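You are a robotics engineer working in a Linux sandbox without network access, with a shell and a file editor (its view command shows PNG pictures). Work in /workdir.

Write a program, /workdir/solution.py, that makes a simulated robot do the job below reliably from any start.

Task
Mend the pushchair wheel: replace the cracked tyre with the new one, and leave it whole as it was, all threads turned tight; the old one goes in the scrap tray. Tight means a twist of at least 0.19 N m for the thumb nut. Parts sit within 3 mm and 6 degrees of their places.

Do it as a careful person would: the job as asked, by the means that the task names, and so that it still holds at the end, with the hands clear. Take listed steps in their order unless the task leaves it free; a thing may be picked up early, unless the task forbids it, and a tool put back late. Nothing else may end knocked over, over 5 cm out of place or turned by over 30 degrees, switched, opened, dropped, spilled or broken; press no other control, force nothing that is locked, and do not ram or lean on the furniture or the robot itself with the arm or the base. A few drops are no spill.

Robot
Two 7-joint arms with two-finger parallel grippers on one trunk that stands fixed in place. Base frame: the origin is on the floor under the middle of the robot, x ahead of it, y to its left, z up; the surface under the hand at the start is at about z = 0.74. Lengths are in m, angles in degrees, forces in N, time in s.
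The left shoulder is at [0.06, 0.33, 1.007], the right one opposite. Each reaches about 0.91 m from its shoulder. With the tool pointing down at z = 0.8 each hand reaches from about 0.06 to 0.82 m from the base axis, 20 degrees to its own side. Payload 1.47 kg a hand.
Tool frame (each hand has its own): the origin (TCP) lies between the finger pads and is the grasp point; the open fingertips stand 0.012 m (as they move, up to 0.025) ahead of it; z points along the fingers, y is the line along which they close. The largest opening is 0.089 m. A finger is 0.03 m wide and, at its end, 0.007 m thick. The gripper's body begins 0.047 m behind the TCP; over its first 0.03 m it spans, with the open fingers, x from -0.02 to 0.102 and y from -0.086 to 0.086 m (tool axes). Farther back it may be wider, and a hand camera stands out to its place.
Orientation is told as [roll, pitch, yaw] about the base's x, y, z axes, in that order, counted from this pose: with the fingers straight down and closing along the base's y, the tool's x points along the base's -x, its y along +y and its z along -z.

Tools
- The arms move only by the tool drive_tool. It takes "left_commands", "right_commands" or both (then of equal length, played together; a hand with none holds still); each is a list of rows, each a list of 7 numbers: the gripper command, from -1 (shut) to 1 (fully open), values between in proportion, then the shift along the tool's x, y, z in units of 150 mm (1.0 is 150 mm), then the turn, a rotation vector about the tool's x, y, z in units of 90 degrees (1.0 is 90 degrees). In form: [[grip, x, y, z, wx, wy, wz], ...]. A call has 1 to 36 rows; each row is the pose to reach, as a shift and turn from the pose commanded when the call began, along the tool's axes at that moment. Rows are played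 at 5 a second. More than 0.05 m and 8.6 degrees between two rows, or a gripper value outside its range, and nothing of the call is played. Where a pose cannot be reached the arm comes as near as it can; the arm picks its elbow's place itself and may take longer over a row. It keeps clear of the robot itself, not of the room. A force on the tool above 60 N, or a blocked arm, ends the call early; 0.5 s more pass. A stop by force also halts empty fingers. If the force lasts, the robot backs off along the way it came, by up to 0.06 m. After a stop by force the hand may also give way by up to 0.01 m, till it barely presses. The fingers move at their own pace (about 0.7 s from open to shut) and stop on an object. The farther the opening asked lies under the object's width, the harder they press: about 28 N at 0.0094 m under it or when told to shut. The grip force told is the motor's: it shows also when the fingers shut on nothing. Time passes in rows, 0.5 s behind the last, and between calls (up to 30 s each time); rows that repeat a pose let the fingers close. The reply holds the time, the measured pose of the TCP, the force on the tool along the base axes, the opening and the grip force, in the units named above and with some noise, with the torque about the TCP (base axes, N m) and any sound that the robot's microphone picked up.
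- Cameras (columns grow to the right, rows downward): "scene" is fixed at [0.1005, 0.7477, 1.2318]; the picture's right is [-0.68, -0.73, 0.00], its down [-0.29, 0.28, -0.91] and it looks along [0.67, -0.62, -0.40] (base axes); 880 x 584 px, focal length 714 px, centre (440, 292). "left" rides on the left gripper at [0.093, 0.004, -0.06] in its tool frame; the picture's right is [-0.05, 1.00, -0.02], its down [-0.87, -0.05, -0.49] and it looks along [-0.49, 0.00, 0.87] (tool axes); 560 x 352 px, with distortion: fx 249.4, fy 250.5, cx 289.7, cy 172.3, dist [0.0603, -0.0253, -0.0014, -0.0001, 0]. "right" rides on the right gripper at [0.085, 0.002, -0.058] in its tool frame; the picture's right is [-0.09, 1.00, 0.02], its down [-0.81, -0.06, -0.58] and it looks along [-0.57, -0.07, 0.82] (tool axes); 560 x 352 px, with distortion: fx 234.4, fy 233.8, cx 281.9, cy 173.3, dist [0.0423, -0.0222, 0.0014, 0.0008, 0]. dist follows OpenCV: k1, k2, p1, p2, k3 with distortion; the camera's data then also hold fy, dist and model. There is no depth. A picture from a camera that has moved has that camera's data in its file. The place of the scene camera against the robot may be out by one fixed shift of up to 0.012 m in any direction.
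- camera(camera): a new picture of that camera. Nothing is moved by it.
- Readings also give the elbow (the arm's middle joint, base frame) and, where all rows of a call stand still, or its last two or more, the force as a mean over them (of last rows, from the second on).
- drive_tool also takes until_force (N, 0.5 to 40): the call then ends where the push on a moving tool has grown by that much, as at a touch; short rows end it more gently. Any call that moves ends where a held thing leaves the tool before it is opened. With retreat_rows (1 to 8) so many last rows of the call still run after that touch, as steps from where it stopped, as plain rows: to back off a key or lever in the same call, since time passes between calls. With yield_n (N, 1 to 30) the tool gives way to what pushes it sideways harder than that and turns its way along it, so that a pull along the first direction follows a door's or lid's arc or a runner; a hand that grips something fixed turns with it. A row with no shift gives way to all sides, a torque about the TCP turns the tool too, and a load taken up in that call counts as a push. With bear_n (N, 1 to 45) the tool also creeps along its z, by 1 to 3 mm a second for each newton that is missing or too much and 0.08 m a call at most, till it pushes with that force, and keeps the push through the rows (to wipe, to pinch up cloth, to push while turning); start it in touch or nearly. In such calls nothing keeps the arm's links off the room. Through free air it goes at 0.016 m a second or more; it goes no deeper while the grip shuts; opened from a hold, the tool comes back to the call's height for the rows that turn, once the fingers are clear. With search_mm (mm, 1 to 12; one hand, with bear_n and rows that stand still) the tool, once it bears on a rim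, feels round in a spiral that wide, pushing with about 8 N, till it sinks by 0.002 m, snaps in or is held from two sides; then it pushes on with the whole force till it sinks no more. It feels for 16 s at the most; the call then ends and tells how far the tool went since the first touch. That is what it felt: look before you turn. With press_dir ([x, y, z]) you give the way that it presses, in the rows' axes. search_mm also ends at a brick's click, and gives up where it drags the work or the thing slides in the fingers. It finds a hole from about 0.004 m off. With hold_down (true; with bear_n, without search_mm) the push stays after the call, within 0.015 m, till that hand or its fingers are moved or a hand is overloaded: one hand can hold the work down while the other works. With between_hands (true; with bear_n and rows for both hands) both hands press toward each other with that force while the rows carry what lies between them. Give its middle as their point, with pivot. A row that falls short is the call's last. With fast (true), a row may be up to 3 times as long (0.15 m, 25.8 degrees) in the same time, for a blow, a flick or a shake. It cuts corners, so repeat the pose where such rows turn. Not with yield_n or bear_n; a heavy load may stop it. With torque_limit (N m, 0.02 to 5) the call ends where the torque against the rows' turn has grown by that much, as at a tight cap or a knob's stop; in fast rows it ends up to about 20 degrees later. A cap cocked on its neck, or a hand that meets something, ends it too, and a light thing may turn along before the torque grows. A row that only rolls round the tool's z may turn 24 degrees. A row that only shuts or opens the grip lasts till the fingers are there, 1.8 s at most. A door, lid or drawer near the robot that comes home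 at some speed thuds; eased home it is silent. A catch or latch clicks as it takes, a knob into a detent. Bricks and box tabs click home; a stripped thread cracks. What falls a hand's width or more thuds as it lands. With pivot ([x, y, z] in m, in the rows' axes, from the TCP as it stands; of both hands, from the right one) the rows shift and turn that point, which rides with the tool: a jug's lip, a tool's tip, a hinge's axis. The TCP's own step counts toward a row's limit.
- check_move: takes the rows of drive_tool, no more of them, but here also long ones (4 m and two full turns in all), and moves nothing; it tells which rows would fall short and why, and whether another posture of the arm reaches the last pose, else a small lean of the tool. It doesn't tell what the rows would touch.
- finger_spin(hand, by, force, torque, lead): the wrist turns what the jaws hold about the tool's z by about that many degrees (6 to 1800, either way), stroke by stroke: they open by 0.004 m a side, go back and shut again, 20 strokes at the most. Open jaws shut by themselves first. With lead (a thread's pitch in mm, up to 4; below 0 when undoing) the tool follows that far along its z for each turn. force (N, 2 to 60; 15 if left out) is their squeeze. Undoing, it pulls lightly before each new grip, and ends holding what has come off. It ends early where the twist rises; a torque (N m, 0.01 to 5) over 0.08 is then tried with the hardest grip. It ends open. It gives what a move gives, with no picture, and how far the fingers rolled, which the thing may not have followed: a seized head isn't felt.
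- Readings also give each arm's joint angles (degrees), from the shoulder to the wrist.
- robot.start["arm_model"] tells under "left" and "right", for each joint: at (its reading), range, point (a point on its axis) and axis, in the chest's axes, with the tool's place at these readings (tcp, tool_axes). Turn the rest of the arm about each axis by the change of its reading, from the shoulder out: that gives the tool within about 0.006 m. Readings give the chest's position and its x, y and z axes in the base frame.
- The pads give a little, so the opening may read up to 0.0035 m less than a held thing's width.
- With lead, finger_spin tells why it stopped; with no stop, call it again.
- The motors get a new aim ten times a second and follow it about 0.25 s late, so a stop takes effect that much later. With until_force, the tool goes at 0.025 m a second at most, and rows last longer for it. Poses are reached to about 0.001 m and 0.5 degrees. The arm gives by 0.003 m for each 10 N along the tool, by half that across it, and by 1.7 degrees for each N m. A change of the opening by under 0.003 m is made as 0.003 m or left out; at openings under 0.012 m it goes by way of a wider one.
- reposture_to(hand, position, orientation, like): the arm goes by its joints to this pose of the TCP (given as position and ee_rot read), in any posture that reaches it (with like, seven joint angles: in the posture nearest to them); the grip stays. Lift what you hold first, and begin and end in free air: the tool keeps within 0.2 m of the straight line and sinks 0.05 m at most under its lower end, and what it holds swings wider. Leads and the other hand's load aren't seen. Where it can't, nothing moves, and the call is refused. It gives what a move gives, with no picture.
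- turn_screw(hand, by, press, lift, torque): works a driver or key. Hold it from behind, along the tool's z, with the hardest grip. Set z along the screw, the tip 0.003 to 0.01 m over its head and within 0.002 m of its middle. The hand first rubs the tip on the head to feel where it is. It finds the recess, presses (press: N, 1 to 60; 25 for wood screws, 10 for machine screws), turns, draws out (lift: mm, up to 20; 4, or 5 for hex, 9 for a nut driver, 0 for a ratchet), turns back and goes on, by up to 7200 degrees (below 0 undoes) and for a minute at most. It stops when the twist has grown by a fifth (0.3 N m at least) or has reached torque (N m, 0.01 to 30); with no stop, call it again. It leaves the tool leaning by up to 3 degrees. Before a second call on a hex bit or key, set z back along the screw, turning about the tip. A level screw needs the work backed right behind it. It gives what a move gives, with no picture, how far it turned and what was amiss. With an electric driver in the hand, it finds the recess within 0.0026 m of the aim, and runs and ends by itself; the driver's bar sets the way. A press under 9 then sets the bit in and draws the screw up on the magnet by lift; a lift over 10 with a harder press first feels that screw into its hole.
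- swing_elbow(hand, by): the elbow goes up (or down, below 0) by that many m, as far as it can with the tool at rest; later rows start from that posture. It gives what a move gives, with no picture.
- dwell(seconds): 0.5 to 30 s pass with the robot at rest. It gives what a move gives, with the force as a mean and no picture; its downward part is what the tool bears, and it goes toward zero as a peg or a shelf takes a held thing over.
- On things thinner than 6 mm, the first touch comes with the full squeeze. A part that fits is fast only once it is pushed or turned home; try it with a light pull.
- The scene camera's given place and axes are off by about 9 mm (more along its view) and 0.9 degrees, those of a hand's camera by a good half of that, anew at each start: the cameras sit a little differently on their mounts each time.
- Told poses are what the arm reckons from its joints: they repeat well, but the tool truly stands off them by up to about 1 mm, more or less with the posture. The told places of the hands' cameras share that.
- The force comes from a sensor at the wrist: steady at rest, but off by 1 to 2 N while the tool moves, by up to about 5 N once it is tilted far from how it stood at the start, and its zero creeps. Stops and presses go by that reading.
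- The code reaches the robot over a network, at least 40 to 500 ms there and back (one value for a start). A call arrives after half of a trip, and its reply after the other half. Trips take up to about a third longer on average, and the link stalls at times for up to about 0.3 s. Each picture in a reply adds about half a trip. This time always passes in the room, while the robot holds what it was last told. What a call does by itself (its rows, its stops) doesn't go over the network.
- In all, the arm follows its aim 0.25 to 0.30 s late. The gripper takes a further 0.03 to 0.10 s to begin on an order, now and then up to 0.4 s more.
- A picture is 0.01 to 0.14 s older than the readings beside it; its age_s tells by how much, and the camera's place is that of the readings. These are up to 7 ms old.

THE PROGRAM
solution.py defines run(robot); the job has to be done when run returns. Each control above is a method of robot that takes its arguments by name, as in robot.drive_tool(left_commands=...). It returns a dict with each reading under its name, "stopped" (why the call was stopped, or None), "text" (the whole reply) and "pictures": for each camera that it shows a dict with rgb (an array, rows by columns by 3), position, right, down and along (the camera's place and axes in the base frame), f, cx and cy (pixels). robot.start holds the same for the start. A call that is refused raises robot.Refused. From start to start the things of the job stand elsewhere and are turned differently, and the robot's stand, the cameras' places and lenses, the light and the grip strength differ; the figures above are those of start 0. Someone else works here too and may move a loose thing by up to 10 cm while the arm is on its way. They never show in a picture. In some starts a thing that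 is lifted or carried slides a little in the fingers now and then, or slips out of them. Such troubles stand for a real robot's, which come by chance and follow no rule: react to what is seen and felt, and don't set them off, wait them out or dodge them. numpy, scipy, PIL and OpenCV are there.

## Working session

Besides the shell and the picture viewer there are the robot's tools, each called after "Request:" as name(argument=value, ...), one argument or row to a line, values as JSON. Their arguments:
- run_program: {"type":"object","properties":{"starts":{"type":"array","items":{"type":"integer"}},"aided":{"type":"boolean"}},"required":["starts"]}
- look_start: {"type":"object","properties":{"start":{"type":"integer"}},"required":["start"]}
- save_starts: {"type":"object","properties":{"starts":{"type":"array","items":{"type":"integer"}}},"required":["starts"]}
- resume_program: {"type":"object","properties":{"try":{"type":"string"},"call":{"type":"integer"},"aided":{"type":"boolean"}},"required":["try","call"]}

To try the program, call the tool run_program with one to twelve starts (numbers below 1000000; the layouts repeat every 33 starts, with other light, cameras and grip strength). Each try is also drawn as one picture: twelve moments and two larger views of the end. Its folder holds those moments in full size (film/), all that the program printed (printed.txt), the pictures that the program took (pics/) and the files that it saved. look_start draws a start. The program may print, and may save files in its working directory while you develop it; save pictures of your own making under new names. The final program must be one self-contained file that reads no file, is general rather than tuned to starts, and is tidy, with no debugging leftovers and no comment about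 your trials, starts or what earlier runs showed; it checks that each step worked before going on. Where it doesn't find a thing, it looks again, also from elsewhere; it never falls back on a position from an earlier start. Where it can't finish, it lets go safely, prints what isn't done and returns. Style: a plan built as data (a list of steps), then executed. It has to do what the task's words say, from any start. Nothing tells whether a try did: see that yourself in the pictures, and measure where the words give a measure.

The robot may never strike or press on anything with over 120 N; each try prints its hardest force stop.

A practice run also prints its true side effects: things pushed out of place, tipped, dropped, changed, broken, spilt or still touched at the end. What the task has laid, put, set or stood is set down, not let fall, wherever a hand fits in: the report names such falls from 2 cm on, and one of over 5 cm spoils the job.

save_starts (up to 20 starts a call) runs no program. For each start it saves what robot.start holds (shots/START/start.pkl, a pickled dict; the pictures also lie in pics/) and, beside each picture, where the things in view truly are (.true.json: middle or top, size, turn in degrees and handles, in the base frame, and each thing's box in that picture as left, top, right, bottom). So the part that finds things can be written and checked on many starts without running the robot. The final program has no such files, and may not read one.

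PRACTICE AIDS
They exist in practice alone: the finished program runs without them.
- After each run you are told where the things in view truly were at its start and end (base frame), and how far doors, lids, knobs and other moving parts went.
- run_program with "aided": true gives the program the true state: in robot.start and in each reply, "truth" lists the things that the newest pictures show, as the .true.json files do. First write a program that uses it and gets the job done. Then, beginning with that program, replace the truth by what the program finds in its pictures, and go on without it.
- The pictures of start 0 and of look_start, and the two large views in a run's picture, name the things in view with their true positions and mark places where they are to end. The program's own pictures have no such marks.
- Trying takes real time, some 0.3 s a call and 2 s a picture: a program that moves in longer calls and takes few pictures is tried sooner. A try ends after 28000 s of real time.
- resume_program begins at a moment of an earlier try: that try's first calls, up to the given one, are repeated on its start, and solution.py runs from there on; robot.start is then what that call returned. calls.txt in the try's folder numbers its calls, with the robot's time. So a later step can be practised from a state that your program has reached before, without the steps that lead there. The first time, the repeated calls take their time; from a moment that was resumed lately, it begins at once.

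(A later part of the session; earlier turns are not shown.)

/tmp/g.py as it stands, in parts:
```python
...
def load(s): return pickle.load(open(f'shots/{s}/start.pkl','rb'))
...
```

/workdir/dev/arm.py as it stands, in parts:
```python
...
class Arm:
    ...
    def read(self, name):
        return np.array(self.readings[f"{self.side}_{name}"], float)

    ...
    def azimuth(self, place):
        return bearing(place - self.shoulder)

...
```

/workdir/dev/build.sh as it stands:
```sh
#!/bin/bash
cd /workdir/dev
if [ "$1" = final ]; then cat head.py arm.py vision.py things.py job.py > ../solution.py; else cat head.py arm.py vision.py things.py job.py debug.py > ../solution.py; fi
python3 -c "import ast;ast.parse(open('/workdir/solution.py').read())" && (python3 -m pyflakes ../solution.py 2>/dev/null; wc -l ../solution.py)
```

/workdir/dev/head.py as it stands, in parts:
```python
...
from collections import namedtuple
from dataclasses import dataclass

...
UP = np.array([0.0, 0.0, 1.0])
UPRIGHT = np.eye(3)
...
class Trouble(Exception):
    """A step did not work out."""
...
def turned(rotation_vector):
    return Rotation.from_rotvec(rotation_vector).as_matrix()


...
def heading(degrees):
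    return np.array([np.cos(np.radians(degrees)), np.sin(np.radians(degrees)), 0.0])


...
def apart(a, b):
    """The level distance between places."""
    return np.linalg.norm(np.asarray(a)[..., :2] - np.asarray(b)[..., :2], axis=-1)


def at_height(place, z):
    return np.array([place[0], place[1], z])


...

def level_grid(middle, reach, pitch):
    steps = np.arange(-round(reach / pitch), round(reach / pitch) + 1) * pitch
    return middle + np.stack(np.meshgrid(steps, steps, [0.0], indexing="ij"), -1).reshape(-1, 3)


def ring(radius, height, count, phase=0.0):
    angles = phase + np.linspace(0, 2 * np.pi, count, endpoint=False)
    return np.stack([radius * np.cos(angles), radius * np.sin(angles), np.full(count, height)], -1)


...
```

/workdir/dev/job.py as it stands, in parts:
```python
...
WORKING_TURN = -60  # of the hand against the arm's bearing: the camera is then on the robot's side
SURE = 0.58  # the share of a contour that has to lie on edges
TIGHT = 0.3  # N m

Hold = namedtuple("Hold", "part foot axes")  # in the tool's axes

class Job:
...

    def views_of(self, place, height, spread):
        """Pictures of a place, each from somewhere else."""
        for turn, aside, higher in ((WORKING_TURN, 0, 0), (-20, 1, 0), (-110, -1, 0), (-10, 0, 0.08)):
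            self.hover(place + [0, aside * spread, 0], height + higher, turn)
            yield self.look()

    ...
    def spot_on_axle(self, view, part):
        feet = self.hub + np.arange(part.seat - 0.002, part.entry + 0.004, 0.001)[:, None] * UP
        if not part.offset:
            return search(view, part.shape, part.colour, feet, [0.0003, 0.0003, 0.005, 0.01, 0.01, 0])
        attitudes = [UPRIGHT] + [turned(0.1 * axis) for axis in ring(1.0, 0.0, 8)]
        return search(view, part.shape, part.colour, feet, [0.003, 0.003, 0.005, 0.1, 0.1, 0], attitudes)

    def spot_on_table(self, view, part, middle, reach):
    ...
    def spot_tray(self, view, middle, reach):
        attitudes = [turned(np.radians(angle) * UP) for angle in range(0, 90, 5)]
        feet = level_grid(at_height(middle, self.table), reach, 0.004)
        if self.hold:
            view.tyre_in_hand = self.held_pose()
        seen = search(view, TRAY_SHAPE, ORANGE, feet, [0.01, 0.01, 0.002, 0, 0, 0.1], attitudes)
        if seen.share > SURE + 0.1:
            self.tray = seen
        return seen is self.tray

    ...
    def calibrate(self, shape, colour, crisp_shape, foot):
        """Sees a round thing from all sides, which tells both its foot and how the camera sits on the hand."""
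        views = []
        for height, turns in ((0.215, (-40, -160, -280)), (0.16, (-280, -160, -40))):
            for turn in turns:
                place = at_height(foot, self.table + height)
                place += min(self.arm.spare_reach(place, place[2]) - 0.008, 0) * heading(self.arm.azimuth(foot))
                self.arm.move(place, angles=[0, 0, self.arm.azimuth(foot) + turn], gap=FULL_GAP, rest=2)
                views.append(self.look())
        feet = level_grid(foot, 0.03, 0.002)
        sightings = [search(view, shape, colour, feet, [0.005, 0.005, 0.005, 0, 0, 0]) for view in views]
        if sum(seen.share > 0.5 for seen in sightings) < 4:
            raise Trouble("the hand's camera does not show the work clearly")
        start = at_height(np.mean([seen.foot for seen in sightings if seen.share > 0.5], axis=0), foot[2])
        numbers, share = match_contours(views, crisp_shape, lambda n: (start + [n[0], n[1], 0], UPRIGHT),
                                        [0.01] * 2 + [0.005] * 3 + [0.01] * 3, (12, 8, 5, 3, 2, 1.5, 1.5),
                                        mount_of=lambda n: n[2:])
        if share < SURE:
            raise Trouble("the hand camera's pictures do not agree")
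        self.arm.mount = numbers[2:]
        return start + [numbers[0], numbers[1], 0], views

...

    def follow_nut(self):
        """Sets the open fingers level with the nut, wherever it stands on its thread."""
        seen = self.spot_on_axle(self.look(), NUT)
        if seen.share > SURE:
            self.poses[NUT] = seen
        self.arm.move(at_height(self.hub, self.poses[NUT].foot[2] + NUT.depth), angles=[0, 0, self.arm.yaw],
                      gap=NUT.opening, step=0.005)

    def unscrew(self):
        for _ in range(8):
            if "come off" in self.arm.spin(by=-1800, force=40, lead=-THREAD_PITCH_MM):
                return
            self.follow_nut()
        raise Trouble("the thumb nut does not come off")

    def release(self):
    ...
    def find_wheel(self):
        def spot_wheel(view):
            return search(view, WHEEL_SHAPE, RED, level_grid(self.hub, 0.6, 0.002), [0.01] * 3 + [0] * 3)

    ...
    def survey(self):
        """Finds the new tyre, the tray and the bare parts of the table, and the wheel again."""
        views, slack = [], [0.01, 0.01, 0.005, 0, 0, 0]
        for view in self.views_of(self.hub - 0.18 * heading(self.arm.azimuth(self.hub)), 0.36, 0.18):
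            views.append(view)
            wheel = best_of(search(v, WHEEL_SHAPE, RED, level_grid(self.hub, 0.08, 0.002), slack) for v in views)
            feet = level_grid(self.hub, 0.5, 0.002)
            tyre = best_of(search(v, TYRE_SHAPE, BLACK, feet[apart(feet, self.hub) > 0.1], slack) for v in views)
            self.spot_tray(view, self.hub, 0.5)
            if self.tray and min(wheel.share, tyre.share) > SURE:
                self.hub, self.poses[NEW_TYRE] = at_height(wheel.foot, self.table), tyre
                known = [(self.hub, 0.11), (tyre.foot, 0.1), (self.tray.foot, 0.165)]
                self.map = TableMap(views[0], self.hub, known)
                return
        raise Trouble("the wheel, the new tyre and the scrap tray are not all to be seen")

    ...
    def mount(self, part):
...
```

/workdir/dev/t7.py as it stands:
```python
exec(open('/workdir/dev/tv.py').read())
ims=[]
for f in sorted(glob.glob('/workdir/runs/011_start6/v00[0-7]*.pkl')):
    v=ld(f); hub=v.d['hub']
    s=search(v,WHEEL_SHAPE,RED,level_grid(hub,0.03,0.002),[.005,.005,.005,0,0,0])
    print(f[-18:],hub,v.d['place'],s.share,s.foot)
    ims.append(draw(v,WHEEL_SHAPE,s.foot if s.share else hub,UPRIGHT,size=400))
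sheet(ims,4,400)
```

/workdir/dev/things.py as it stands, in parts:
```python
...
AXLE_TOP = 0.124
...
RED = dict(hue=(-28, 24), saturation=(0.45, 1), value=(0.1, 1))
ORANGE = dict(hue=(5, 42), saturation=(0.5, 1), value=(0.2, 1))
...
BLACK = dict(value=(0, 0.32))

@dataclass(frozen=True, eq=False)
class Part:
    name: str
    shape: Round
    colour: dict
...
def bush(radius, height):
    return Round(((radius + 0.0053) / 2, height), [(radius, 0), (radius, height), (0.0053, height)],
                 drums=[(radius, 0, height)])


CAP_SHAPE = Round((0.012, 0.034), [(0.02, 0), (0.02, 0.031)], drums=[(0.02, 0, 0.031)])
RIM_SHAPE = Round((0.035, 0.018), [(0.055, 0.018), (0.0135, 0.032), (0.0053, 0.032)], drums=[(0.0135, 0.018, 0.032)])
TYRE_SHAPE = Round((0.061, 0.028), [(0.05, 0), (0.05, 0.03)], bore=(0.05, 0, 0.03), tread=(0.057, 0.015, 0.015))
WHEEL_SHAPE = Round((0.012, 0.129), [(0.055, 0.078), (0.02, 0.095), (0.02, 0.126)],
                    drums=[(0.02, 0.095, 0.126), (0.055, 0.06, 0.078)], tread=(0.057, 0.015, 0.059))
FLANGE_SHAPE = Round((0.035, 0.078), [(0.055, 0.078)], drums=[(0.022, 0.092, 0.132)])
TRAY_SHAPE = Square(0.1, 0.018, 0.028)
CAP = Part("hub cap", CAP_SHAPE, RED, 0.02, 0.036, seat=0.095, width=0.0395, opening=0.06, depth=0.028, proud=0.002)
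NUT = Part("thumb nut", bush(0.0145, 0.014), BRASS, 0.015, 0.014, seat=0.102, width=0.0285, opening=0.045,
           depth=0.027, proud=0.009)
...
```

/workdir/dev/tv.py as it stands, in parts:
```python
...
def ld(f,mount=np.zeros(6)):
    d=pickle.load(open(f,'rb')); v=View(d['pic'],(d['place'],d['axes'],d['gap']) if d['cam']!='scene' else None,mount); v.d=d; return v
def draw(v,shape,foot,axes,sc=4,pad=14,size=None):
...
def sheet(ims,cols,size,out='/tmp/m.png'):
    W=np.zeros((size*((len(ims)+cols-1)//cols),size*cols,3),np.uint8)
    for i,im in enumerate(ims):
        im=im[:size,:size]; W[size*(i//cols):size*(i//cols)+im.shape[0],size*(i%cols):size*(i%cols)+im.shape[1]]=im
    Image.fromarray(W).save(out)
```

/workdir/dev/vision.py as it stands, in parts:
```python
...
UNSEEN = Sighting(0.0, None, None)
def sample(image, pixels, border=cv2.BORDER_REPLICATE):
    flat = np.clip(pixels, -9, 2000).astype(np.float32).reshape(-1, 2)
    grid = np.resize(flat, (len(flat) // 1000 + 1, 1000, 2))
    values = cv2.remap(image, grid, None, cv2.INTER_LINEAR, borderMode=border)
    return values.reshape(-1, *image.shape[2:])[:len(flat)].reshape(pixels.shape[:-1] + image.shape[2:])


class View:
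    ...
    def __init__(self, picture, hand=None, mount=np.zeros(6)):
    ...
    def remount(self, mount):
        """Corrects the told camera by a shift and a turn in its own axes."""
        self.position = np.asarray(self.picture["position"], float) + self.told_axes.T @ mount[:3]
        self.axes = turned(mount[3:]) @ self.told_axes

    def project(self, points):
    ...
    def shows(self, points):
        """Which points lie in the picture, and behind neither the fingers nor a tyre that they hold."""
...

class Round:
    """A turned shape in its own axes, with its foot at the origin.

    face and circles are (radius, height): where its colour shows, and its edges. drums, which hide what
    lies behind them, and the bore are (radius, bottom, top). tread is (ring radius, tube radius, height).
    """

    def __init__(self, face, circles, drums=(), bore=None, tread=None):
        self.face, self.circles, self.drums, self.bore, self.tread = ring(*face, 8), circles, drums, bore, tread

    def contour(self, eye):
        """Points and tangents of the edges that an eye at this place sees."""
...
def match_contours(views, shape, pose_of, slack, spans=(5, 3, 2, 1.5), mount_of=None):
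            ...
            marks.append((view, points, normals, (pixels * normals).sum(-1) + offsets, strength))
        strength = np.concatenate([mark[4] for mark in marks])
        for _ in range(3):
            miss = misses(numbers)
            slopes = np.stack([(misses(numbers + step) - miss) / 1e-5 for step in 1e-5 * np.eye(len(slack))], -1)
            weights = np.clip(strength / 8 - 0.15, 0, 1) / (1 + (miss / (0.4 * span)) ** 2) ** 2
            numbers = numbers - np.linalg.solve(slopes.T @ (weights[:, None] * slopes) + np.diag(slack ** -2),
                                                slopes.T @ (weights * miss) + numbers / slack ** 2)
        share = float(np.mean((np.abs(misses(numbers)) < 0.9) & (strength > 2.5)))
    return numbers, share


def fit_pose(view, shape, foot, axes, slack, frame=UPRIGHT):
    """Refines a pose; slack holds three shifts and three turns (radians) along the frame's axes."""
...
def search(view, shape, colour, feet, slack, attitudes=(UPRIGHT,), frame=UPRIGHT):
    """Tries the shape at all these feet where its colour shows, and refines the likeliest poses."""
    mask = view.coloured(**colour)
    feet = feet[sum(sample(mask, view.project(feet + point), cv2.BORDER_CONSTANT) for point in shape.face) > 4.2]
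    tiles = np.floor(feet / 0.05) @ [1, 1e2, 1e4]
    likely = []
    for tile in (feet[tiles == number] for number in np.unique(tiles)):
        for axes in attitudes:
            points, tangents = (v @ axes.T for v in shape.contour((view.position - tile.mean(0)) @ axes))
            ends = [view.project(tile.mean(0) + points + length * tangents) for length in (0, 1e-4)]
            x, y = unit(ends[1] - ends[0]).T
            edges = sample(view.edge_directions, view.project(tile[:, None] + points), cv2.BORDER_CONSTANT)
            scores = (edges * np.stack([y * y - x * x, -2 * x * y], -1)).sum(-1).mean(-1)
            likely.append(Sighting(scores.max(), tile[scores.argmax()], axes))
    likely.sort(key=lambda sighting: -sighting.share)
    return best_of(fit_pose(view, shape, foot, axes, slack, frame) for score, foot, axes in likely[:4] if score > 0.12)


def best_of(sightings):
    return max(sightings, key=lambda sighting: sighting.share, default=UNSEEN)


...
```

View /tmp/m.png

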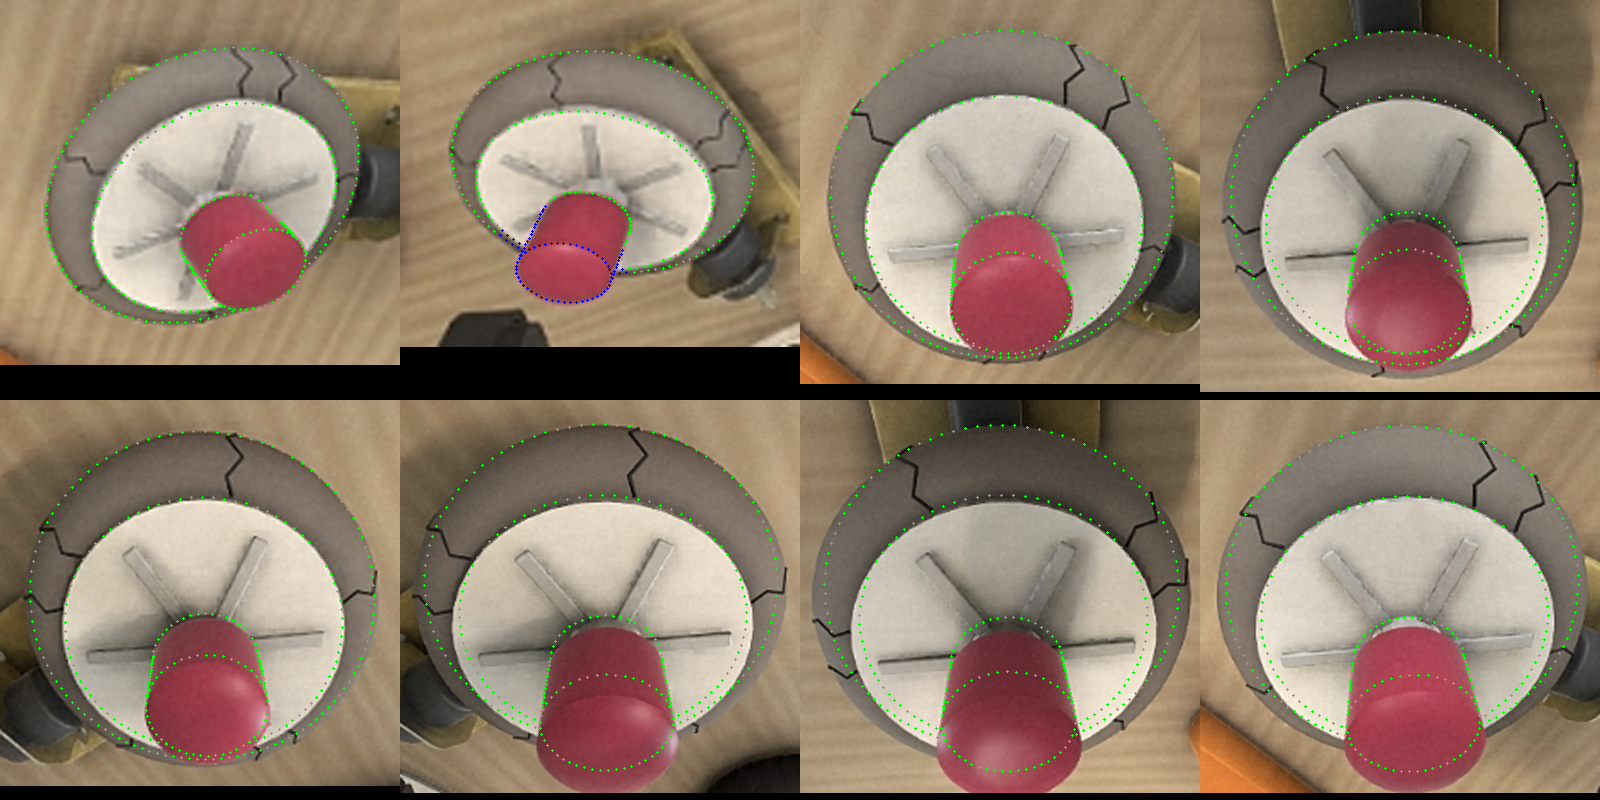

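```bash
cd /workdir/dev; python3 - <<'E'
s=open('head.py').read()
s=s.replace('''def level_grid(middle, reach, pitch):
    steps = np.arange(-round(reach / pitch), round(reach / pitch) + 1) * pitch
    return middle + np.stack(np.meshgrid(steps, steps, [0.0], indexing="ij"), -1).reshape(-1, 3)
''','''def level_grid(middle, reach, pitch, levels=(0.0,)):
    steps = np.arange(-round(reach / pitch), round(reach / pitch) + 1) * pitch
    return middle + np.stack(np.meshgrid(steps, steps, levels, indexing="ij"), -1).reshape(-1, 3)
''')
open('head.py','w').write(s)
s=open('vision.py').read()
s=s.replace("tiles = np.floor(feet / 0.05) @ [1, 1e2, 1e4]","tiles = np.floor(feet[:, :2] / 0.05) @ [1, 1000]")
s=s.replace('''    feet = feet[sum(sample(mask, view.project(feet + point), cv2.BORDER_CONSTANT) for point in shape.face) > 4.2]
''','''    misses = np.zeros(len(feet))
    for point in shape.face:
        misses += 1 - sample(mask, view.project(feet + point), cv2.BORDER_CONSTANT)
        feet, misses = (kept[misses < len(shape.face) - 4.2] for kept in (feet, misses))
''')
open('vision.py','w').write(s)
s=open('job.py').read()
s=s.replace("TIGHT = 0.3  # N m\n","TIGHT = 0.3  # N m\nUNSURE_LEVELS = (-0.016, -0.008, 0.0, 0.008, 0.016)  # to try while the table and the cameras are not measured\n")
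s=s.replace("feet = level_grid(foot, 0.03, 0.002)","feet = level_grid(foot, 0.03, 0.0015, np.arange(-0.016, 0.017, 0.004))")
s=s.replace("return search(view, WHEEL_SHAPE, RED, level_grid(self.hub, 0.6, 0.002), [0.01] * 3 + [0] * 3)","return search(view, WHEEL_SHAPE, RED, level_grid(self.hub, 0.55, 0.0025, UNSURE_LEVELS), ROUGH)")
s=s.replace('''        views, slack = [], [0.01, 0.01, 0.005, 0, 0, 0]
        for view in self.views_of(self.hub - 0.18 * heading(self.arm.azimuth(self.hub)), 0.36, 0.18):
            views.append(view)
            wheel = best_of(search(v, WHEEL_SHAPE, RED, level_grid(self.hub, 0.08, 0.002), slack) for v in views)
            feet = level_grid(self.hub, 0.5, 0.002)
            tyre = best_of(search(v, TYRE_SHAPE, BLACK, feet[apart(feet, self.hub) > 0.1], slack) for v in views)
''','''        views, wheel, tyre = [], UNSEEN, UNSEEN
        feet = level_grid(self.hub, 0.48, 0.003, UNSURE_LEVELS)
        for view in self.views_of(self.hub - 0.18 * heading(self.arm.azimuth(self.hub)), 0.36, 0.18):
            views.append(view)
            wheel = best_of([wheel, search(view, WHEEL_SHAPE, RED, feet[apart(feet, self.hub) < 0.1], ROUGH)])
            tyre = best_of([tyre, search(view, TYRE_SHAPE, BLACK, feet[apart(feet, self.hub) > 0.1], ROUGH)])
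''')
s=s.replace("feet, [0.005, 0.005, 0.005, 0, 0, 0]) for view in views]","feet, ROUGH) for view in views]")
s=s.replace("TIGHT = 0.3","ROUGH = [0.01, 0.01, 0.01, 0, 0, 0]  # the slack of a first fit\nTIGHT = 0.3")
s=s.replace('''        seen = search(view, TRAY_SHAPE, ORANGE, feet, [0.01, 0.01, 0.002, 0, 0, 0.1], attitudes)''','''        slack = [0.01, 0.01, 0.001 if self.arm.mount.any() else 0.01, 0, 0, 0.1]
        seen = search(view, TRAY_SHAPE, ORANGE, feet, slack, attitudes)''')
s=s.replace("            self.tray = seen\n        return seen is self.tray","            self.tray = seen._replace(foot=at_height(seen.foot, self.table))\n        return seen.share > SURE + 0.1")
open('job.py','w').write(s)
E
sed -i 's/level_grid(hub,0.03,0.002),\[.005,.005,.005,0,0,0\]/level_grid(hub,0.03,0.0015,np.arange(-0.016,0.017,0.004)),[.01,.01,.01,0,0,0]/' t7.py; time python3 t7.py; ./build.sh
```

```text
t6/v000_survey.pkl [0.7  0.13 0.74] [0.52 0.19 1.1 ] 0.8964285714285715 [0.71 0.13 0.75]
t6/v001_survey.pkl [0.7  0.13 0.74] [0.52 0.37 1.1 ] 0.900523560209424 [0.71 0.13 0.75]
v002_calibrate.pkl [0.71 0.13 0.74] [0.71 0.13 0.95] 0.8482758620689655 [0.71 0.13 0.75]
v003_calibrate.pkl [0.71 0.13 0.74] [0.71 0.13 0.95] 0.8972602739726028 [0.71 0.14 0.75]
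v004_calibrate.pkl [0.71 0.13 0.74] [0.71 0.13 0.95] 0.8784722222222222 [0.71 0.13 0.75]
v005_calibrate.pkl [0.71 0.13 0.74] [0.71 0.13 0.9 ] 0.75 [0.71 0.13 0.75]
v006_calibrate.pkl [0.71 0.13 0.74] [0.71 0.13 0.9 ] 0.7651515151515151 [0.71 0.14 0.75]
v007_calibrate.pkl [0.71 0.13 0.74] [0.71 0.13 0.9 ] 0.7245283018867924 [0.71 0.13 0.75]
1182 ../solution.py
real	0m2.605s
user	0m2.567s
sys	0m0.250s
```

Request:
run_program(
  starts=[6],
  aided=true,
)

```text
start 6: the program ran to its end; ended at 456 s after 169 calls; force stops 0; side effects: none; picture: runs/012_start6/film.png
truly, at the start (base frame, m): new tyre middle [0.686, 0.392, 0.751], turned 28.0 degrees; outer rim middle [0.71, 0.136, 0.812], turned -82.0 degrees; hub cap middle [0.71, 0.136, 0.849], turned -82.0 degrees; cracked tyre middle [0.71, 0.136, 0.795], turned -82.0 degrees; scrap top [0.655, -0.113, 0.74], turned -111.0 degrees; scrap tray middle [0.655, -0.113, 0.75], turned -111.0 degrees
truly, at the end (base frame, m): inner rim middle [0.71, 0.136, 0.785], turned -83.0 degrees; new tyre middle [0.686, 0.392, 0.751], turned 28.0 degrees; outer rim middle [0.446, 0.154, 0.752], turned -90.0 degrees; axle spacer middle [0.626, 0.254, 0.741], turned -76.0 degrees; thumb nut middle [0.566, 0.204, 0.743], turned 99.0 degrees; hub cap middle [0.557, 0.094, 0.755], turned -41.0 degrees; cracked tyre middle [0.655, -0.114, 0.755], turned -143.0 degrees
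rel [ 0.6 -0.1 12.5] h 53.4 F [0.3 0.2 0.7] gap 20.1
  [  413] v051 tray True ('0.96', array([ -54.2, -252.7,    0. ]), array([ 0.9, -4.5]))
  [  415] v052 spot cracked tyre True 0.75 [ -56.  -248.9    4.1] lean 0.0 yaw -60.2 err [-0.9  0.4 -0.3] tilt 0 yaw -143.0
== fit the new tyre 415
  [  419] v053 spot new tyre True 0.79 [-24.1 256.    0.4] lean 0.0 yaw -0.0 err [ 0.  -0.7 -0. ] tilt 0 yaw 28.0
  [  419] roomiest new tyre [-24.1 256.    0.4] turn -60 side 1.0
  [  422] v054 spot new tyre False 0.79 [-24.1 256.    0.4] lean 0.0 yaw -0.0 err [ 0.  -0.7 -0. ] tilt 0 yaw 28.0
Trying to fit the new tyre: the new tyre is no longer where it was
== lift the hand clear 422
== fit the new tyre 424
  [  426] v055 spot new tyre True 0.83 [-24.3 256.1   0.3] lean 0.0 yaw -0.0 err [-0.1 -0.7 -0.1] tilt 0 yaw 28.0
  [  426] roomiest new tyre [-24.3 256.1   0.3] turn -60 side 1.0
  [  428] v056 spot new tyre False 0.83 [-24.3 256.1   0.3] lean 0.0 yaw -0.0 err [-0.1 -0.7 -0.1] tilt 0 yaw 28.0
Trying to fit the new tyre: the new tyre is no longer where it was
== lift the hand clear 428
== fit the new tyre 431
  [  433] v057 spot new tyre True 0.78 [-23.9 256.    0.3] lean 0.0 yaw -0.0 err [ 0.2 -0.7 -0.1] tilt 0 yaw 28.0
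  [  433] roomiest new tyre [-23.9 256.    0.3] turn -60 side 1.0
  [  435] v058 spot new tyre False 0.78 [-23.9 256.    0.3] lean 0.0 yaw -0.0 err [ 0.2 -0.7 -0.1] tilt 0 yaw 28.0
Trying to fit the new tyre: the new tyre is no longer where it was
== lift the hand clear 435
== fit the new tyre 438
  [  440] v059 spot new tyre True 0.81 [-24.1 256.1   0.4] lean 0.0 yaw -0.0 err [ 0.  -0.7 -0. ] tilt 0 yaw 28.0
  [  440] roomiest new tyre [-24.1 256.1   0.4] turn -60 side 1.0
  [  442] v060 spot new tyre False 0.81 [-24.1 256.1   0.4] lean 0.0 yaw -0.0 err [ 0.  -0.7 -0. ] tilt 0 yaw 28.0
Trying to fit the new tyre: the new tyre is no longer where it was
== lift the hand clear 442
== fit the new tyre 445
  [  447] v061 spot new tyre True 0.78 [-24.2 255.9   0.4] lean 0.0 yaw -0.0 err [-0.1 -0.9 -0. ] tilt 0 yaw 28.0
  [  447] roomiest new tyre [-24.2 255.9   0.4] turn -60 side 1.0
  [  449] v062 spot new tyre False 0.78 [-24.2 255.9   0.4] lean 0.0 yaw -0.0 err [-0.1 -0.9 -0. ] tilt 0 yaw 28.0
Trying to fit the new tyre: the new tyre is no longer where it was
== lift the hand clear 449
== let go 452
Not done: fit the new tyre; fit the outer rim; fit the spacer; fit the thumb nut and turn it tight; fit the hub cap and press it home; take the hands clear
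```

```bash
cd /workdir; head -105 runs/012_start6/printed.txt | cut -c1-210; cat > /tmp/a.py <<'E'
exec(open('/workdir/dev/tv.py').read())
ims=[]
for n in (54,):
    f=glob.glob(f'/workdir/runs/012_start6/v{n:03d}*.pkl')[0]; v=ld(f); v.remount(v.d['mount']); t=v.d['truth']['new tyre']; c=np.array(t['centre'])-0.015*UP
    s=fit_pose(v,TYRE_SHAPE,c,UPRIGHT,[.005,.005,.0003,0,0,0]); print(s.share,(s.foot-c)*1000)
    ims.append(draw(v,TYRE_SHAPE,s.foot,UPRIGHT,size=900))
ims.append(cv2.resize(cv2.imread('/workdir/runs/012_start6/map.png')[...,::-1],(600,600),interpolation=cv2.INTER_NEAREST))
sheet(ims,2,900); Image.open('/tmp/m.png').crop((0,0,1500,640)).save('/tmp/m.png')
E
python3 /tmp/a.py
```

```text
== find the wheel 0
== look over the table 4
  [   13] v000 tray True ('0.85', array([ -44.1, -249.6,    0. ]), array([-1.5, -4.9]))
  [   17] v001 tray True ('0.86', array([ -41.1, -253.7,    0. ]), array([ 1.4, -9.1]))
== feel the table's height 17
  [   27] feel True rel [ 0.   0.3 25.6] h 20.4 F [0.1 0.1 0.2] gap 0.0
  [   30] feel True rel [ 0.5  0.  25.6] h 20.4 F [0.1 0.1 0.1] gap 0.0
== measure where the axle is 31
  [   56] cal left [710.1 135.3 735.6] [ 2.2 -5.8  9.6] [-0.  -0.1  0. ] [ 0.1 -0.7 -0.4]
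== pull the hub cap off 56
  [   59] v008 spot hub cap True 0.89 [-0.1 -0.  95.2] lean 0.0 yaw -0.0 err [ 0.  -0.8 -0.2] tilt 0 yaw -82.0
  [   59] roomiest hub cap [-0.1 -0.  95.2] turn -60 side 
  [   61] v009 spot hub cap True 0.80 [-0.  -0.  95.2] lean 0.1 yaw 0.0 err [ 0.1 -0.8 -0.2] tilt 0 yaw -82.0
  [   64] feel False rel [ 0.3 -0.7  0.1] h 123.1 F [0.  0.  0.2] gap 59.7
  [   68] drive_tool [] ['heard: pop'] p [  0.2   0.  185. ] yaw -77 F [0.  0.1 0. ] gap 39.6
  [   68] v011 hold hub cap True 0.60/0.60 [ 1.2 -0.  27.6] lean [-0.3 -0.2] gap 39.6 err [-0.1  0.4 -0. ] tilt 0 yaw -82.0
  [   68] roomiest hub cap [-154.7  -41.2    0. ] turn -10 side 
  [   71] v012 hold hub cap True 0.62/0.62 [ 1.9 -0.1 27.7] lean [-0.3  0.1] gap 39.6 err [-1.1  0.  -0.1] tilt 0 yaw -41.0
  [   74] v013 hold hub cap True 0.68/0.68 [ 2.2 -0.  27.2] lean [-0.1  0. ] gap 39.6 err [-0.9  0.3  0.4] tilt 0 yaw -41.0
  [   79] feel True rel [ 0.1 -0.1 13.6] h 28.8 F [0.  0.  0.4] gap 39.6
  [   85] v014 spot hub cap True 0.97 [-153.5  -42.3    0. ] lean 0.0 yaw 41.0 err [-0.3 -1.1 -1.4] tilt 0 yaw -41.0
== unscrew the thumb nut 85
  [   87] v015 spot thumb nut True 0.63 [ -0.1   0.1 102. ] lean 0.1 yaw 0.0 err [ 0.  -0.6 -0.4] tilt 0 yaw -82.0
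  [   87] roomiest thumb nut [ -0.1   0.1 102. ] turn -60 side 
  [   89] v016 spot thumb nut True 0.66 [ -0.    0.1 101.8] lean 0.2 yaw 0.0 err [ 0.1 -0.6 -0.6] tilt 0 yaw -82.0
  [   91] feel False rel [ 0.3  0.1 -0.9] h 128.1 F [0.  0.1 0.3] gap 44.9
  [  161] finger_spin ['hand', 'by', 'force', 'lead'] ['fingers rolled: -761.0', 'strokes: 6'] p [ -0.4   0.5 131.1] yaw -77 F [0.2 0.1 0.2] gap 45.2
  [  225] finger_spin ['hand', 'by', 'force', 'lead'] ['fingers rolled: -730.0', 'strokes: 5'] p [  0.2   0.1 131.7] yaw -36 F [0.3 0.1 0.4] gap 45.2
  [  300] finger_spin ['hand', 'by', 'force', 'lead'] ['fingers rolled: -900.0', 'strokes: 6', 'stopped: it has come off its thread and is still held'] p [ -0.   -0.2 138.2] yaw -25 F [ 0.2  0.  -0.6] gap 29.6
  [  302] v020 hold thumb nut True 0.83/0.83 [ 0.2 -0.1 22.3] lean [-0.6 -0.7] gap 29.6 err [-0.2 -0.9 -0.4] tilt 1 yaw 147.0
  [  302] roomiest thumb nut [-144.7   68.8    0. ] turn -60 side 
  [  304] v021 hold thumb nut True 0.88/0.88 [ 0.5 -0.  22.2] lean [-0.4 -1. ] gap 29.6 err [-0.5  0.2 -0.6] tilt 1 yaw 99.0
  [  307] v022 hold thumb nut True 0.89/0.89 [ 0.8 -0.  22.4] lean [-0.3 -0.9] gap 29.6 err [-0.1 -0.2 -0.1] tilt 1 yaw 98.0
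  [  312] feel True rel [ 0.7 -0.1 15.3] h 25.7 F [0.3 0.1 0.7] gap 29.6
  [  317] v023 spot thumb nut True 0.96 [-143.9   68.1    0. ] lean 0.0 yaw -49.2 err [ 0.2 -0.6 -0.4] tilt 0 yaw 99.0
== take the spacer off 317
  [  319] v024 spot spacer True 0.61 [-0.   0.  91.7] lean 0.0 yaw -0.0 err [ 0.1 -0.7 -0.7] tilt 0 yaw -82.0
  [  319] roomiest spacer [-0.   0.  91.7] turn -60 side 
  [  321] v025 spot spacer True 0.70 [ 0.   0.  91.4] lean 0.1 yaw -0.0 err [ 0.1 -0.7 -1. ] tilt 0 yaw -82.0
  [  323] feel False rel [0.2 0.  0.4] h 119.9 F [0.5 0.1 0.5] gap 39.6
  [  326] v027 hold spacer True 0.97/0.97 [ 0.3  0.2 27.7] lean [ 0.4 -0.2] gap 21.9 err [ 0.2 -0.5 -1.5] tilt 0 yaw -82.0
  [  326] roomiest spacer [-84.7 118.8   0. ] turn -60 side 
  [  329] v028 hold spacer True 0.96/0.96 [ 0.3  0.2 27.7] lean [ 0.3 -0.2] gap 21.6 err [ 0.5 -0.7 -1.1] tilt 0 yaw -76.0
  [  332] v029 hold spacer True 0.97/0.97 [ 0.2  0.2 27.3] lean [ 0.3 -0. ] gap 21.6 err [-0.4 -0.5 -1. ] tilt 0 yaw -76.0
  [  337] feel True rel [ 0.9 -0.4 12.4] h 27.7 F [0.5 0.1 0.7] gap 21.6
  [  341] v030 spot spacer True 0.96 [-83.8 117.9  -0. ] lean 0.0 yaw 8.8 err [ 0.3 -0.8 -0.4] tilt 0 yaw -76.0
== take the outer rim off 341
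  [  344] v031 spot outer rim True 0.82 [ 0.2  0.2 59.8] lean 0.4 yaw 0.0 err [ 0.3 -0.6 -0.6] tilt 0 yaw -82.0
  [  344] roomiest outer rim [ 0.2  0.2 59.8] turn -60 side 
  [  345] v032 spot outer rim True 0.59 [ 0.1  0.4 59.4] lean 0.5 yaw 0.2 err [ 0.2 -0.4 -1. ] tilt 0 yaw -82.0
  [  348] feel False rel [-0.  -0.3  0.6] h 109.1 F [0.2 0.3 0.5] gap 41.7
  [  352] v034 hold outer rim True 0.88/0.88 [ 0.4  0.3 49.6] lean [-0.1  0. ] gap 28.1 err [-0.6 -0.4 -1.1] tilt 0 yaw -82.0
  [  352] roomiest outer rim [-264.7   18.8    0. ] turn -60 side 
  [  355] v035 hold outer rim True 0.88/0.88 [ 0.2  0.4 49.1] lean [-0.1 -0. ] gap 28.1 err [ 0.1 -0.6 -0.3] tilt 0 yaw -90.0
  [  358] v036 hold outer rim True 0.86/0.86 [ 0.4  0.2 49.1] lean [-0.1 -0. ] gap 28.1 err [-0.4 -0.  -0.4] tilt 0 yaw -90.0
  [  363] feel True rel [ 0.2 -0.1 12.1] h 49.2 F [0.1 0.4 1.1] gap 28.1
  [  367] v037 spot outer rim True 0.97 [-264.5   18.4    0.2] lean 0.0 yaw -7.6 err [-0.4 -0.3 -0.2] tilt 0 yaw -90.0
== put the cracked tyre in the scrap tray 367
  [  370] v038 tray True ('0.98', array([ -55.7, -249.2,    0. ]), array([-0.6, -0.9]))
  [  374] v039 spot cracked tyre True 0.77 [-0.5  0.3 45.2] lean 1.6 yaw 0.0 err [-0.4 -0.5  0.8] tilt 0 yaw -82.0
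  [  374] roomiest cracked tyre [-0.5  0.3 45.2] turn -70 side 1.0
  [  376] v040 spot cracked tyre False 0.77 [-0.5  0.3 45.2] lean 1.6 yaw 0.0 err [-0.4 -0.5  0.8] tilt 0 yaw -82.0
Trying to put the cracked tyre in the scrap tray: the cracked tyre is no longer where it was
== lift the hand clear 376
== put the cracked tyre in the scrap tray 379
  [  381] v041 tray True ('0.98', array([ -55.6, -248.7,    0. ]), array([-0.5, -0.5]))
  [  384] v042 spot cracked tyre True 0.76 [-0.4  0.2 45.6] lean 1.4 yaw 0.1 err [-0.3 -0.6  1.2] tilt 0 yaw -82.0
  [  384] roomiest cracked tyre [-0.4  0.2 45.6] turn -70 side 1.0
  [  387] v043 spot cracked tyre True 0.62 [-0.8  0.8 45.1] lean 1.2 yaw 0.1 err [-0.6  0.1  0.7] tilt 0 yaw -82.0
  [  389] feel False rel [-0.5  0.2 -0.8] h 90.7 F [0.5 0.2 0.6] gap 39.9
  [  393] v045 hold cracked tyre True 0.57/0.57 [-2.  58.5 47. ] lean [-1.5 -1.9] gap 20.4 err [-0.7 -0.3 -1.2] tilt 3 yaw -83.0
  [  396] v046 tray True ('0.97', array([ -55.6, -248.6,    0. ]), array([-0.5, -0.3]))
  [  396] roomiest cracked tyre [ -55.6 -248.6    4. ] turn -110 side 1.0
  [  399] v047 hold cracked tyre True 0.61/0.75 [-0.6 59.2 45.5] lean [-3.4 -1.3] gap 20.1 err [ 0.6  0.2 -0.5] tilt 2 yaw -143.0
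  [  399] v048 tray True ('0.90', array([ -55.5, -247.9,    0. ]), array([-0.4,  0.3]))
  [  402] v049 tray False ('0.90', array([ -55.5, -247.9,    0. ]), array([-0.4,  0.3]))
  [  402] v050 hold cracked tyre True 0.72/0.72 [-0.9 58.9 45.5] lean [-3.4 -1.3] gap 20.1 err [ 0.5  1.1 -0.1] tilt 1 yaw -143.0
  [  408] feel True rel [ 0.6 -0.1 12.5] h 53.4 F [0.3 0.2 0.7] gap 20.1
  [  413] v051 tray True ('0.96', array([ -54.2, -252.7,    0. ]), array([ 0.9, -4.5]))
  [  415] v052 spot cracked tyre True 0.75 [ -56.  -248.9    4.1] lean 0.0 yaw -60.2 err [-0.9  0.4 -0.3] tilt 0 yaw -143.0
== fit the new tyre 415
  [  419] v053 spot new tyre True 0.79 [-24.1 256.    0.4] lean 0.0 yaw -0.0 err [ 0.  -0.7 -0. ] tilt 0 yaw 28.0
  [  419] roomiest new tyre [-24.1 256.    0.4] turn -60 side 1.0
  [  422] v054 spot new tyre False 0.79 [-24.1 256.    0.4] lean 0.0 yaw -0.0 err [ 0.  -0.7 -0. ] tilt 0 yaw 28.0
Trying to fit the new tyre: the new tyre is no longer where it was
== lift the hand clear 422
== fit the new tyre 424
  [  426] v055 spot new tyre True 0.83 [-24.3 256.1   0.3] lean 0.0 yaw -0.0 err [-0.1 -0.7 -0.1] tilt 0 yaw 28.0
  [  426] roomiest new tyre [-24.3 256.1   0.3] turn -60 side 1.0
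  [  428] v056 spot new tyre False 0.83 [-24.3 256.1   0.3] lean 0.0 yaw -0.0 err [-0.1 -0.7 -0.1] tilt 0 yaw 28.0
Trying to fit the new tyre: the new tyre is no longer where it was
== lift the hand clear 428
== fit the new tyre 431
  [  433] v057 spot new tyre True 0.78 [-23.9 256.    0.3] lean 0.0 yaw -0.0 err [ 0.2 -0.7 -0.1] tilt 0 yaw 28.0
  [  433] roomiest new tyre [-23.9 256.    0.3] turn -60 side 1.0
  [  435] v058 spot new tyre False 0.78 [-23.9 256.    0.3] lean 0.0 yaw -0.0 err [ 0.2 -0.7 -0.1] tilt 0 yaw 28.0
Trying to fit the new tyre: the new tyre is no longer where it was
== lift the hand clear 435
== fit the new tyre 438
  [  440] v059 spot new tyre True 0.81 [-24.1 256.1   0.4] lean 0.0 yaw -0.0 err [ 0.  -0.7 -0. ] tilt 0 yaw 28.0
  [  440] roomiest new tyre [-24.1 256.1   0.4] turn -60 side 1.0
  [  442] v060 spot new tyre False 0.81 [-24.1 256.1   0.4] lean 0.0 yaw -0.0 err [ 0.  -0.7 -0. ] tilt 0 yaw 28.0
Trying to fit the new tyre: the new tyre is no longer where it was
== lift the hand clear 442
== fit the new tyre 445
0.5842105263157895 [-0.44 -0.22  0.63]
```

View /tmp/m.png

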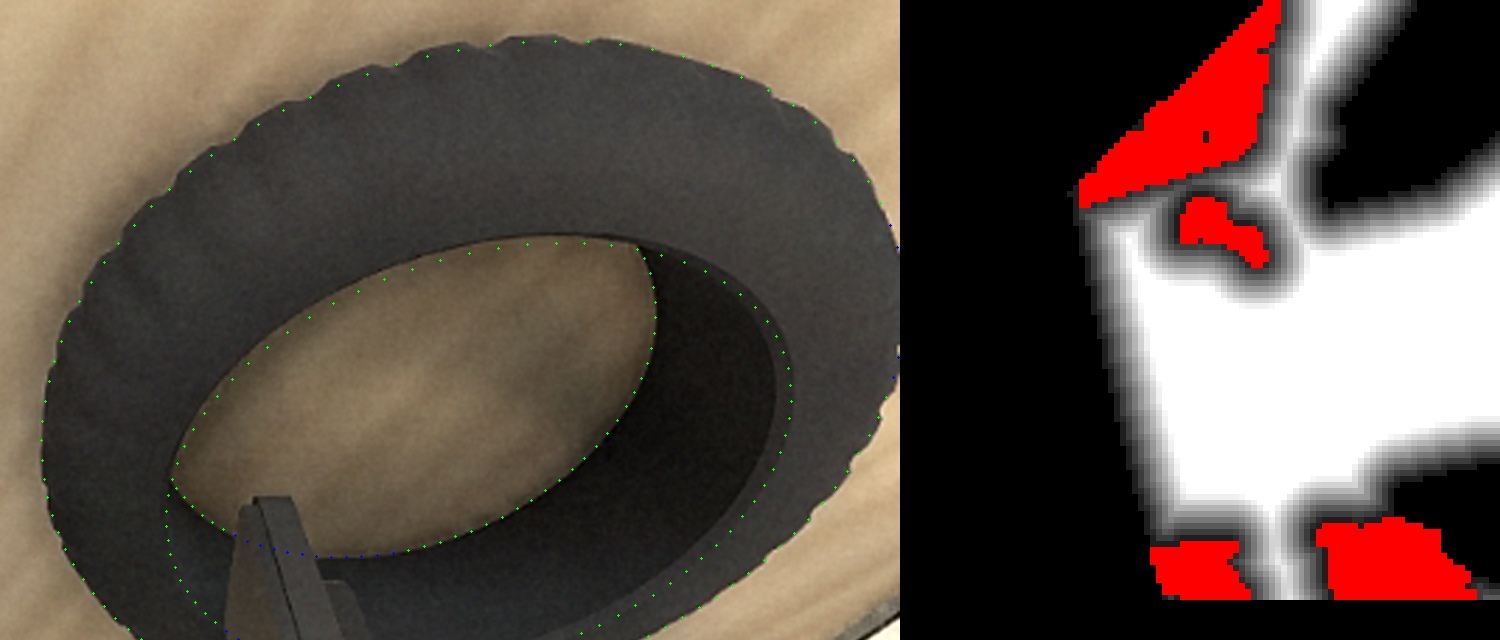

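```bash
cd /workdir/dev; cat > t8.py <<'E'
exec(open('/workdir/dev/tv.py').read())
from scipy.optimize import minimize
V=[]
for run in ('009_start6','009_start21','012_start6'):
    for f in sorted(glob.glob(f'/workdir/runs/{run}/v*.pkl')):
        if 'scene' in f or 'survey' in f or 'cal' in f: continue
        v=ld(f); v.remount(v.d['mount'] if 'mount' in v.d else np.load(f'/tmp/{run}.npy')[3:]); v.f=f[14:]; V.append(v)
def cases(name,h,rmax):
    out=[]
    for v in V:
        t=v.d['truth'].get(name)
        if not t or t['tilt']>0: continue
        c=np.array([*t['centre'][:2],t['foot_top_z'][0]])
        if c[2]>v.d['z0']+0.008: continue
        c[2]=v.d['z0']+(0.004 if name=='cracked tyre' else 0)
        if np.linalg.norm(c-v.position)<rmax and v.shows(c+ring(0.06 if 'yre' in name else .02,h,16)).mean()>0.7: out.append((v,c))
    return out
def resid(shape,cs,circle=None):
    # signed misses in mm along outward normal
    tot=[]
    for v,c in cs:
        s=fit_pose(v,shape,c,UPRIGHT,[.002,.002,0,0,0,0]); tot.append(s.share)
    return np.mean(tot)
def scan(mk,p,cs,names,step=0.0005):
    best=resid(mk(*p),cs); print(len(cs),'start',round(best,3))
    for it in range(3):
        for i in range(len(p)):
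            for d in (step,-step):
                while True:
                    q=list(p); q[i]+=d; r=resid(mk(*q),cs)
                    if r>best+0.001: best,p=r,q
                    else: break
        step*=0.7
    print(dict(zip(names,np.round(np.array(p)*1000,2))),round(best,3))
ty=lambda rt,zt,rb,zb,R,tu,h: Round((0.061,0.028),[(rb,zb),(rt,zt)],bore=(max(rt,rb),zb,zt),tread=(R,tu,h))
for n in ('new tyre','cracked tyre'):
    cs=cases(n,0.03,0.3)[:9]; scan(ty,[.05,.0285,.05,.001,.057,.015,.015],cs,'rt zt rb zb R tube h'.split())
cp=lambda r,zt,rb: Round((0.012,0.034),[(rb,0),(r,zt)],drums=[(rb,0,zt)])
scan(cp,[.02,.031,.02],cases('hub cap',0.03,0.2)[:8],'r zt rb'.split())
bu=lambda r,h,ho: Round((0.01,h),[(r,0),(r,h),(ho,h)],drums=[(r,0,h)])
scan(bu,[.0145,.014,.0053],cases('thumb nut',0.014,0.22)[:8],'r h ho'.split(),0.0003)
scan(bu,[.011,.010,.0053],cases('axle spacer',0.01,0.22)[:8],'r h ho'.split(),0.0003)
E
time python3 t8.py
```

```text
9 start 0.768
{'rt': np.float64(50.0), 'zt': np.float64(28.0), 'rb': np.float64(49.76), 'zb': np.float64(1.0), 'R': np.float64(57.5), 'tube': np.float64(15.0), 'h': np.float64(15.5)} 0.859
3 start 0.778
{'rt': np.float64(50.0), 'zt': np.float64(27.8), 'rb': np.float64(50.0), 'zb': np.float64(1.5), 'R': np.float64(57.5), 'tube': np.float64(15.0), 'h': np.float64(16.0)} 0.973
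8 start 0.772
{'r': np.float64(20.0), 'zt': np.float64(31.76), 'rb': np.float64(20.0)} 0.948
8 start 0.842
{'r': np.float64(14.8), 'h': np.float64(13.79), 'ho': np.float64(5.3)} 0.929
3 start 0.901
{'r': np.float64(10.79), 'h': np.float64(10.0), 'ho': np.float64(5.3)} 0.914
real	0m13.019s
user	0m11.682s
sys	0m1.312s
```

```bash
cd /workdir/dev; python3 - <<'E'
s=open('things.py').read()
s=s.replace("[(0.02, 0), (0.02, 0.031)], drums=[(0.02, 0, 0.031)])","[(0.02, 0), (0.02, 0.0318)], drums=[(0.02, 0, 0.0318)])")
s=s.replace("TYRE_SHAPE = Round((0.061, 0.028), [(0.05, 0), (0.05, 0.03)], bore=(0.05, 0, 0.03), tread=(0.057, 0.015, 0.015))",
"TYRE_SHAPE = Round((0.061, 0.028), [(0.05, 0.0013), (0.05, 0.028)], bore=(0.05, 0.0013, 0.028),\n                   tread=(0.0575, 0.015, 0.0156))")
s=s.replace("(0.02, 0.126)],\n                    drums=[(0.02, 0.095, 0.126), (0.055, 0.06, 0.078)], tread=(0.057, 0.015, 0.059))","(0.02, 0.1268)],\n                    drums=[(0.02, 0.095, 0.1268), (0.055, 0.06, 0.078)], tread=(0.0575, 0.015, 0.0596))")
s=s.replace("bush(0.0145, 0.014)","bush(0.0148, 0.014)")
open('things.py','w').write(s)
s=open('vision.py').read()
s=s.replace('''class Round:
    """A turned shape in its own axes, with its foot at the origin.
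''','''@dataclass(frozen=True, eq=False)
class Round:
    """A turned shape in its own axes, with its foot at the origin.
''')
s=s.replace('''    face and circles are (radius, height)''','''    top and circles are (radius, height)''')
s=s.replace('''    def __init__(self, face, circles, drums=(), bore=None, tread=None):
        self.face, self.circles, self.drums, self.bore, self.tread = ring(*face, 8), circles, drums, bore, tread
''','''    top: tuple
    circles: list
    drums: list = ()
    bore: tuple = None
    tread: tuple = None

    @property
    def face(self):
        return ring(*self.top, 8)
''')
s=s.replace('''        share = float(np.mean((np.abs(misses(numbers)) < 0.9) & (strength > 2.5)))
''','''        pixels_per_metre = views[0].picture["f"] / np.linalg.norm(views[0].position - foot)
        share = float(np.mean((np.abs(misses(numbers)) < max(0.9, 0.0006 * pixels_per_metre)) & (strength > 2.5)))
''')
open('vision.py','w').write(s)
s=open('head.py').read()
s=s.replace("from dataclasses import dataclass","from dataclasses import dataclass, replace")
open('head.py','w').write(s)
s=open('job.py').read()
s=s.replace('''        if not part.offset:
            return search(view, part.shape, part.colour, feet, [0.0003, 0.0003, 0.005, 0.01, 0.01, 0])
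        attitudes = [UPRIGHT] + [turned(0.1 * axis) for axis in ring(1.0, 0.0, 8)]
        return search(view, part.shape, part.colour, feet, [0.003, 0.003, 0.005, 0.1, 0.1, 0], attitudes)
''','''        shape = replace(part.shape, drums=[*part.shape.drums, (0.0056, 0, AXLE_TOP - part.seat)])
        if not part.offset:
            return search(view, shape, part.colour, feet, [0.0003, 0.0003, 0.005, 0.01, 0.01, 0])
        attitudes = [UPRIGHT] + [turned(0.1 * axis) for axis in ring(1.0, 0.0, 8)]
        return search(view, shape, part.colour, feet, [0.003, 0.003, 0.005, 0.1, 0.1, 0], attitudes)
''')
s=s.replace('''    def views_of(self, place, height, spread):
        """Pictures of a place, each from somewhere else."""
        for turn, aside, higher in ((WORKING_TURN, 0, 0), (-20, 1, 0), (-110, -1, 0), (-10, 0, 0.08)):''','''    def views_of(self, place, height, spread, first_turn=WORKING_TURN):
        """Pictures of a place, each from somewhere else."""
        for turn, aside, higher in ((first_turn, 0, 0), (-20, 1, 0), (-110, -1, 0), (-10, 0, 0.08)):''')
s=s.replace("0.36, 0.18):","0.36, 0.18, -10):")
s=s.replace('''    def follow_nut(self):''','''    def follow_nut(self, ahead=0.0):''')
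s=s.replace("self.poses[NUT].foot[2] + NUT.depth), angles=[0, 0, self.arm.yaw],\n                      gap=NUT.opening, step=0.005)","self.poses[NUT].foot[2] + NUT.depth + ahead),\n                      angles=[0, 0, self.arm.yaw], gap=NUT.opening, step=0.005)")
s=s.replace('''                return
            self.follow_nut()
        raise Trouble("the thumb nut does not come off")''','''                return
            self.follow_nut(ahead=0.003)
        raise Trouble("the thumb nut does not come off")''')
open('job.py','w').write(s)
E
./build.sh; cd ..; python3 -c "import solution"
```

```text
1193 ../solution.py
```

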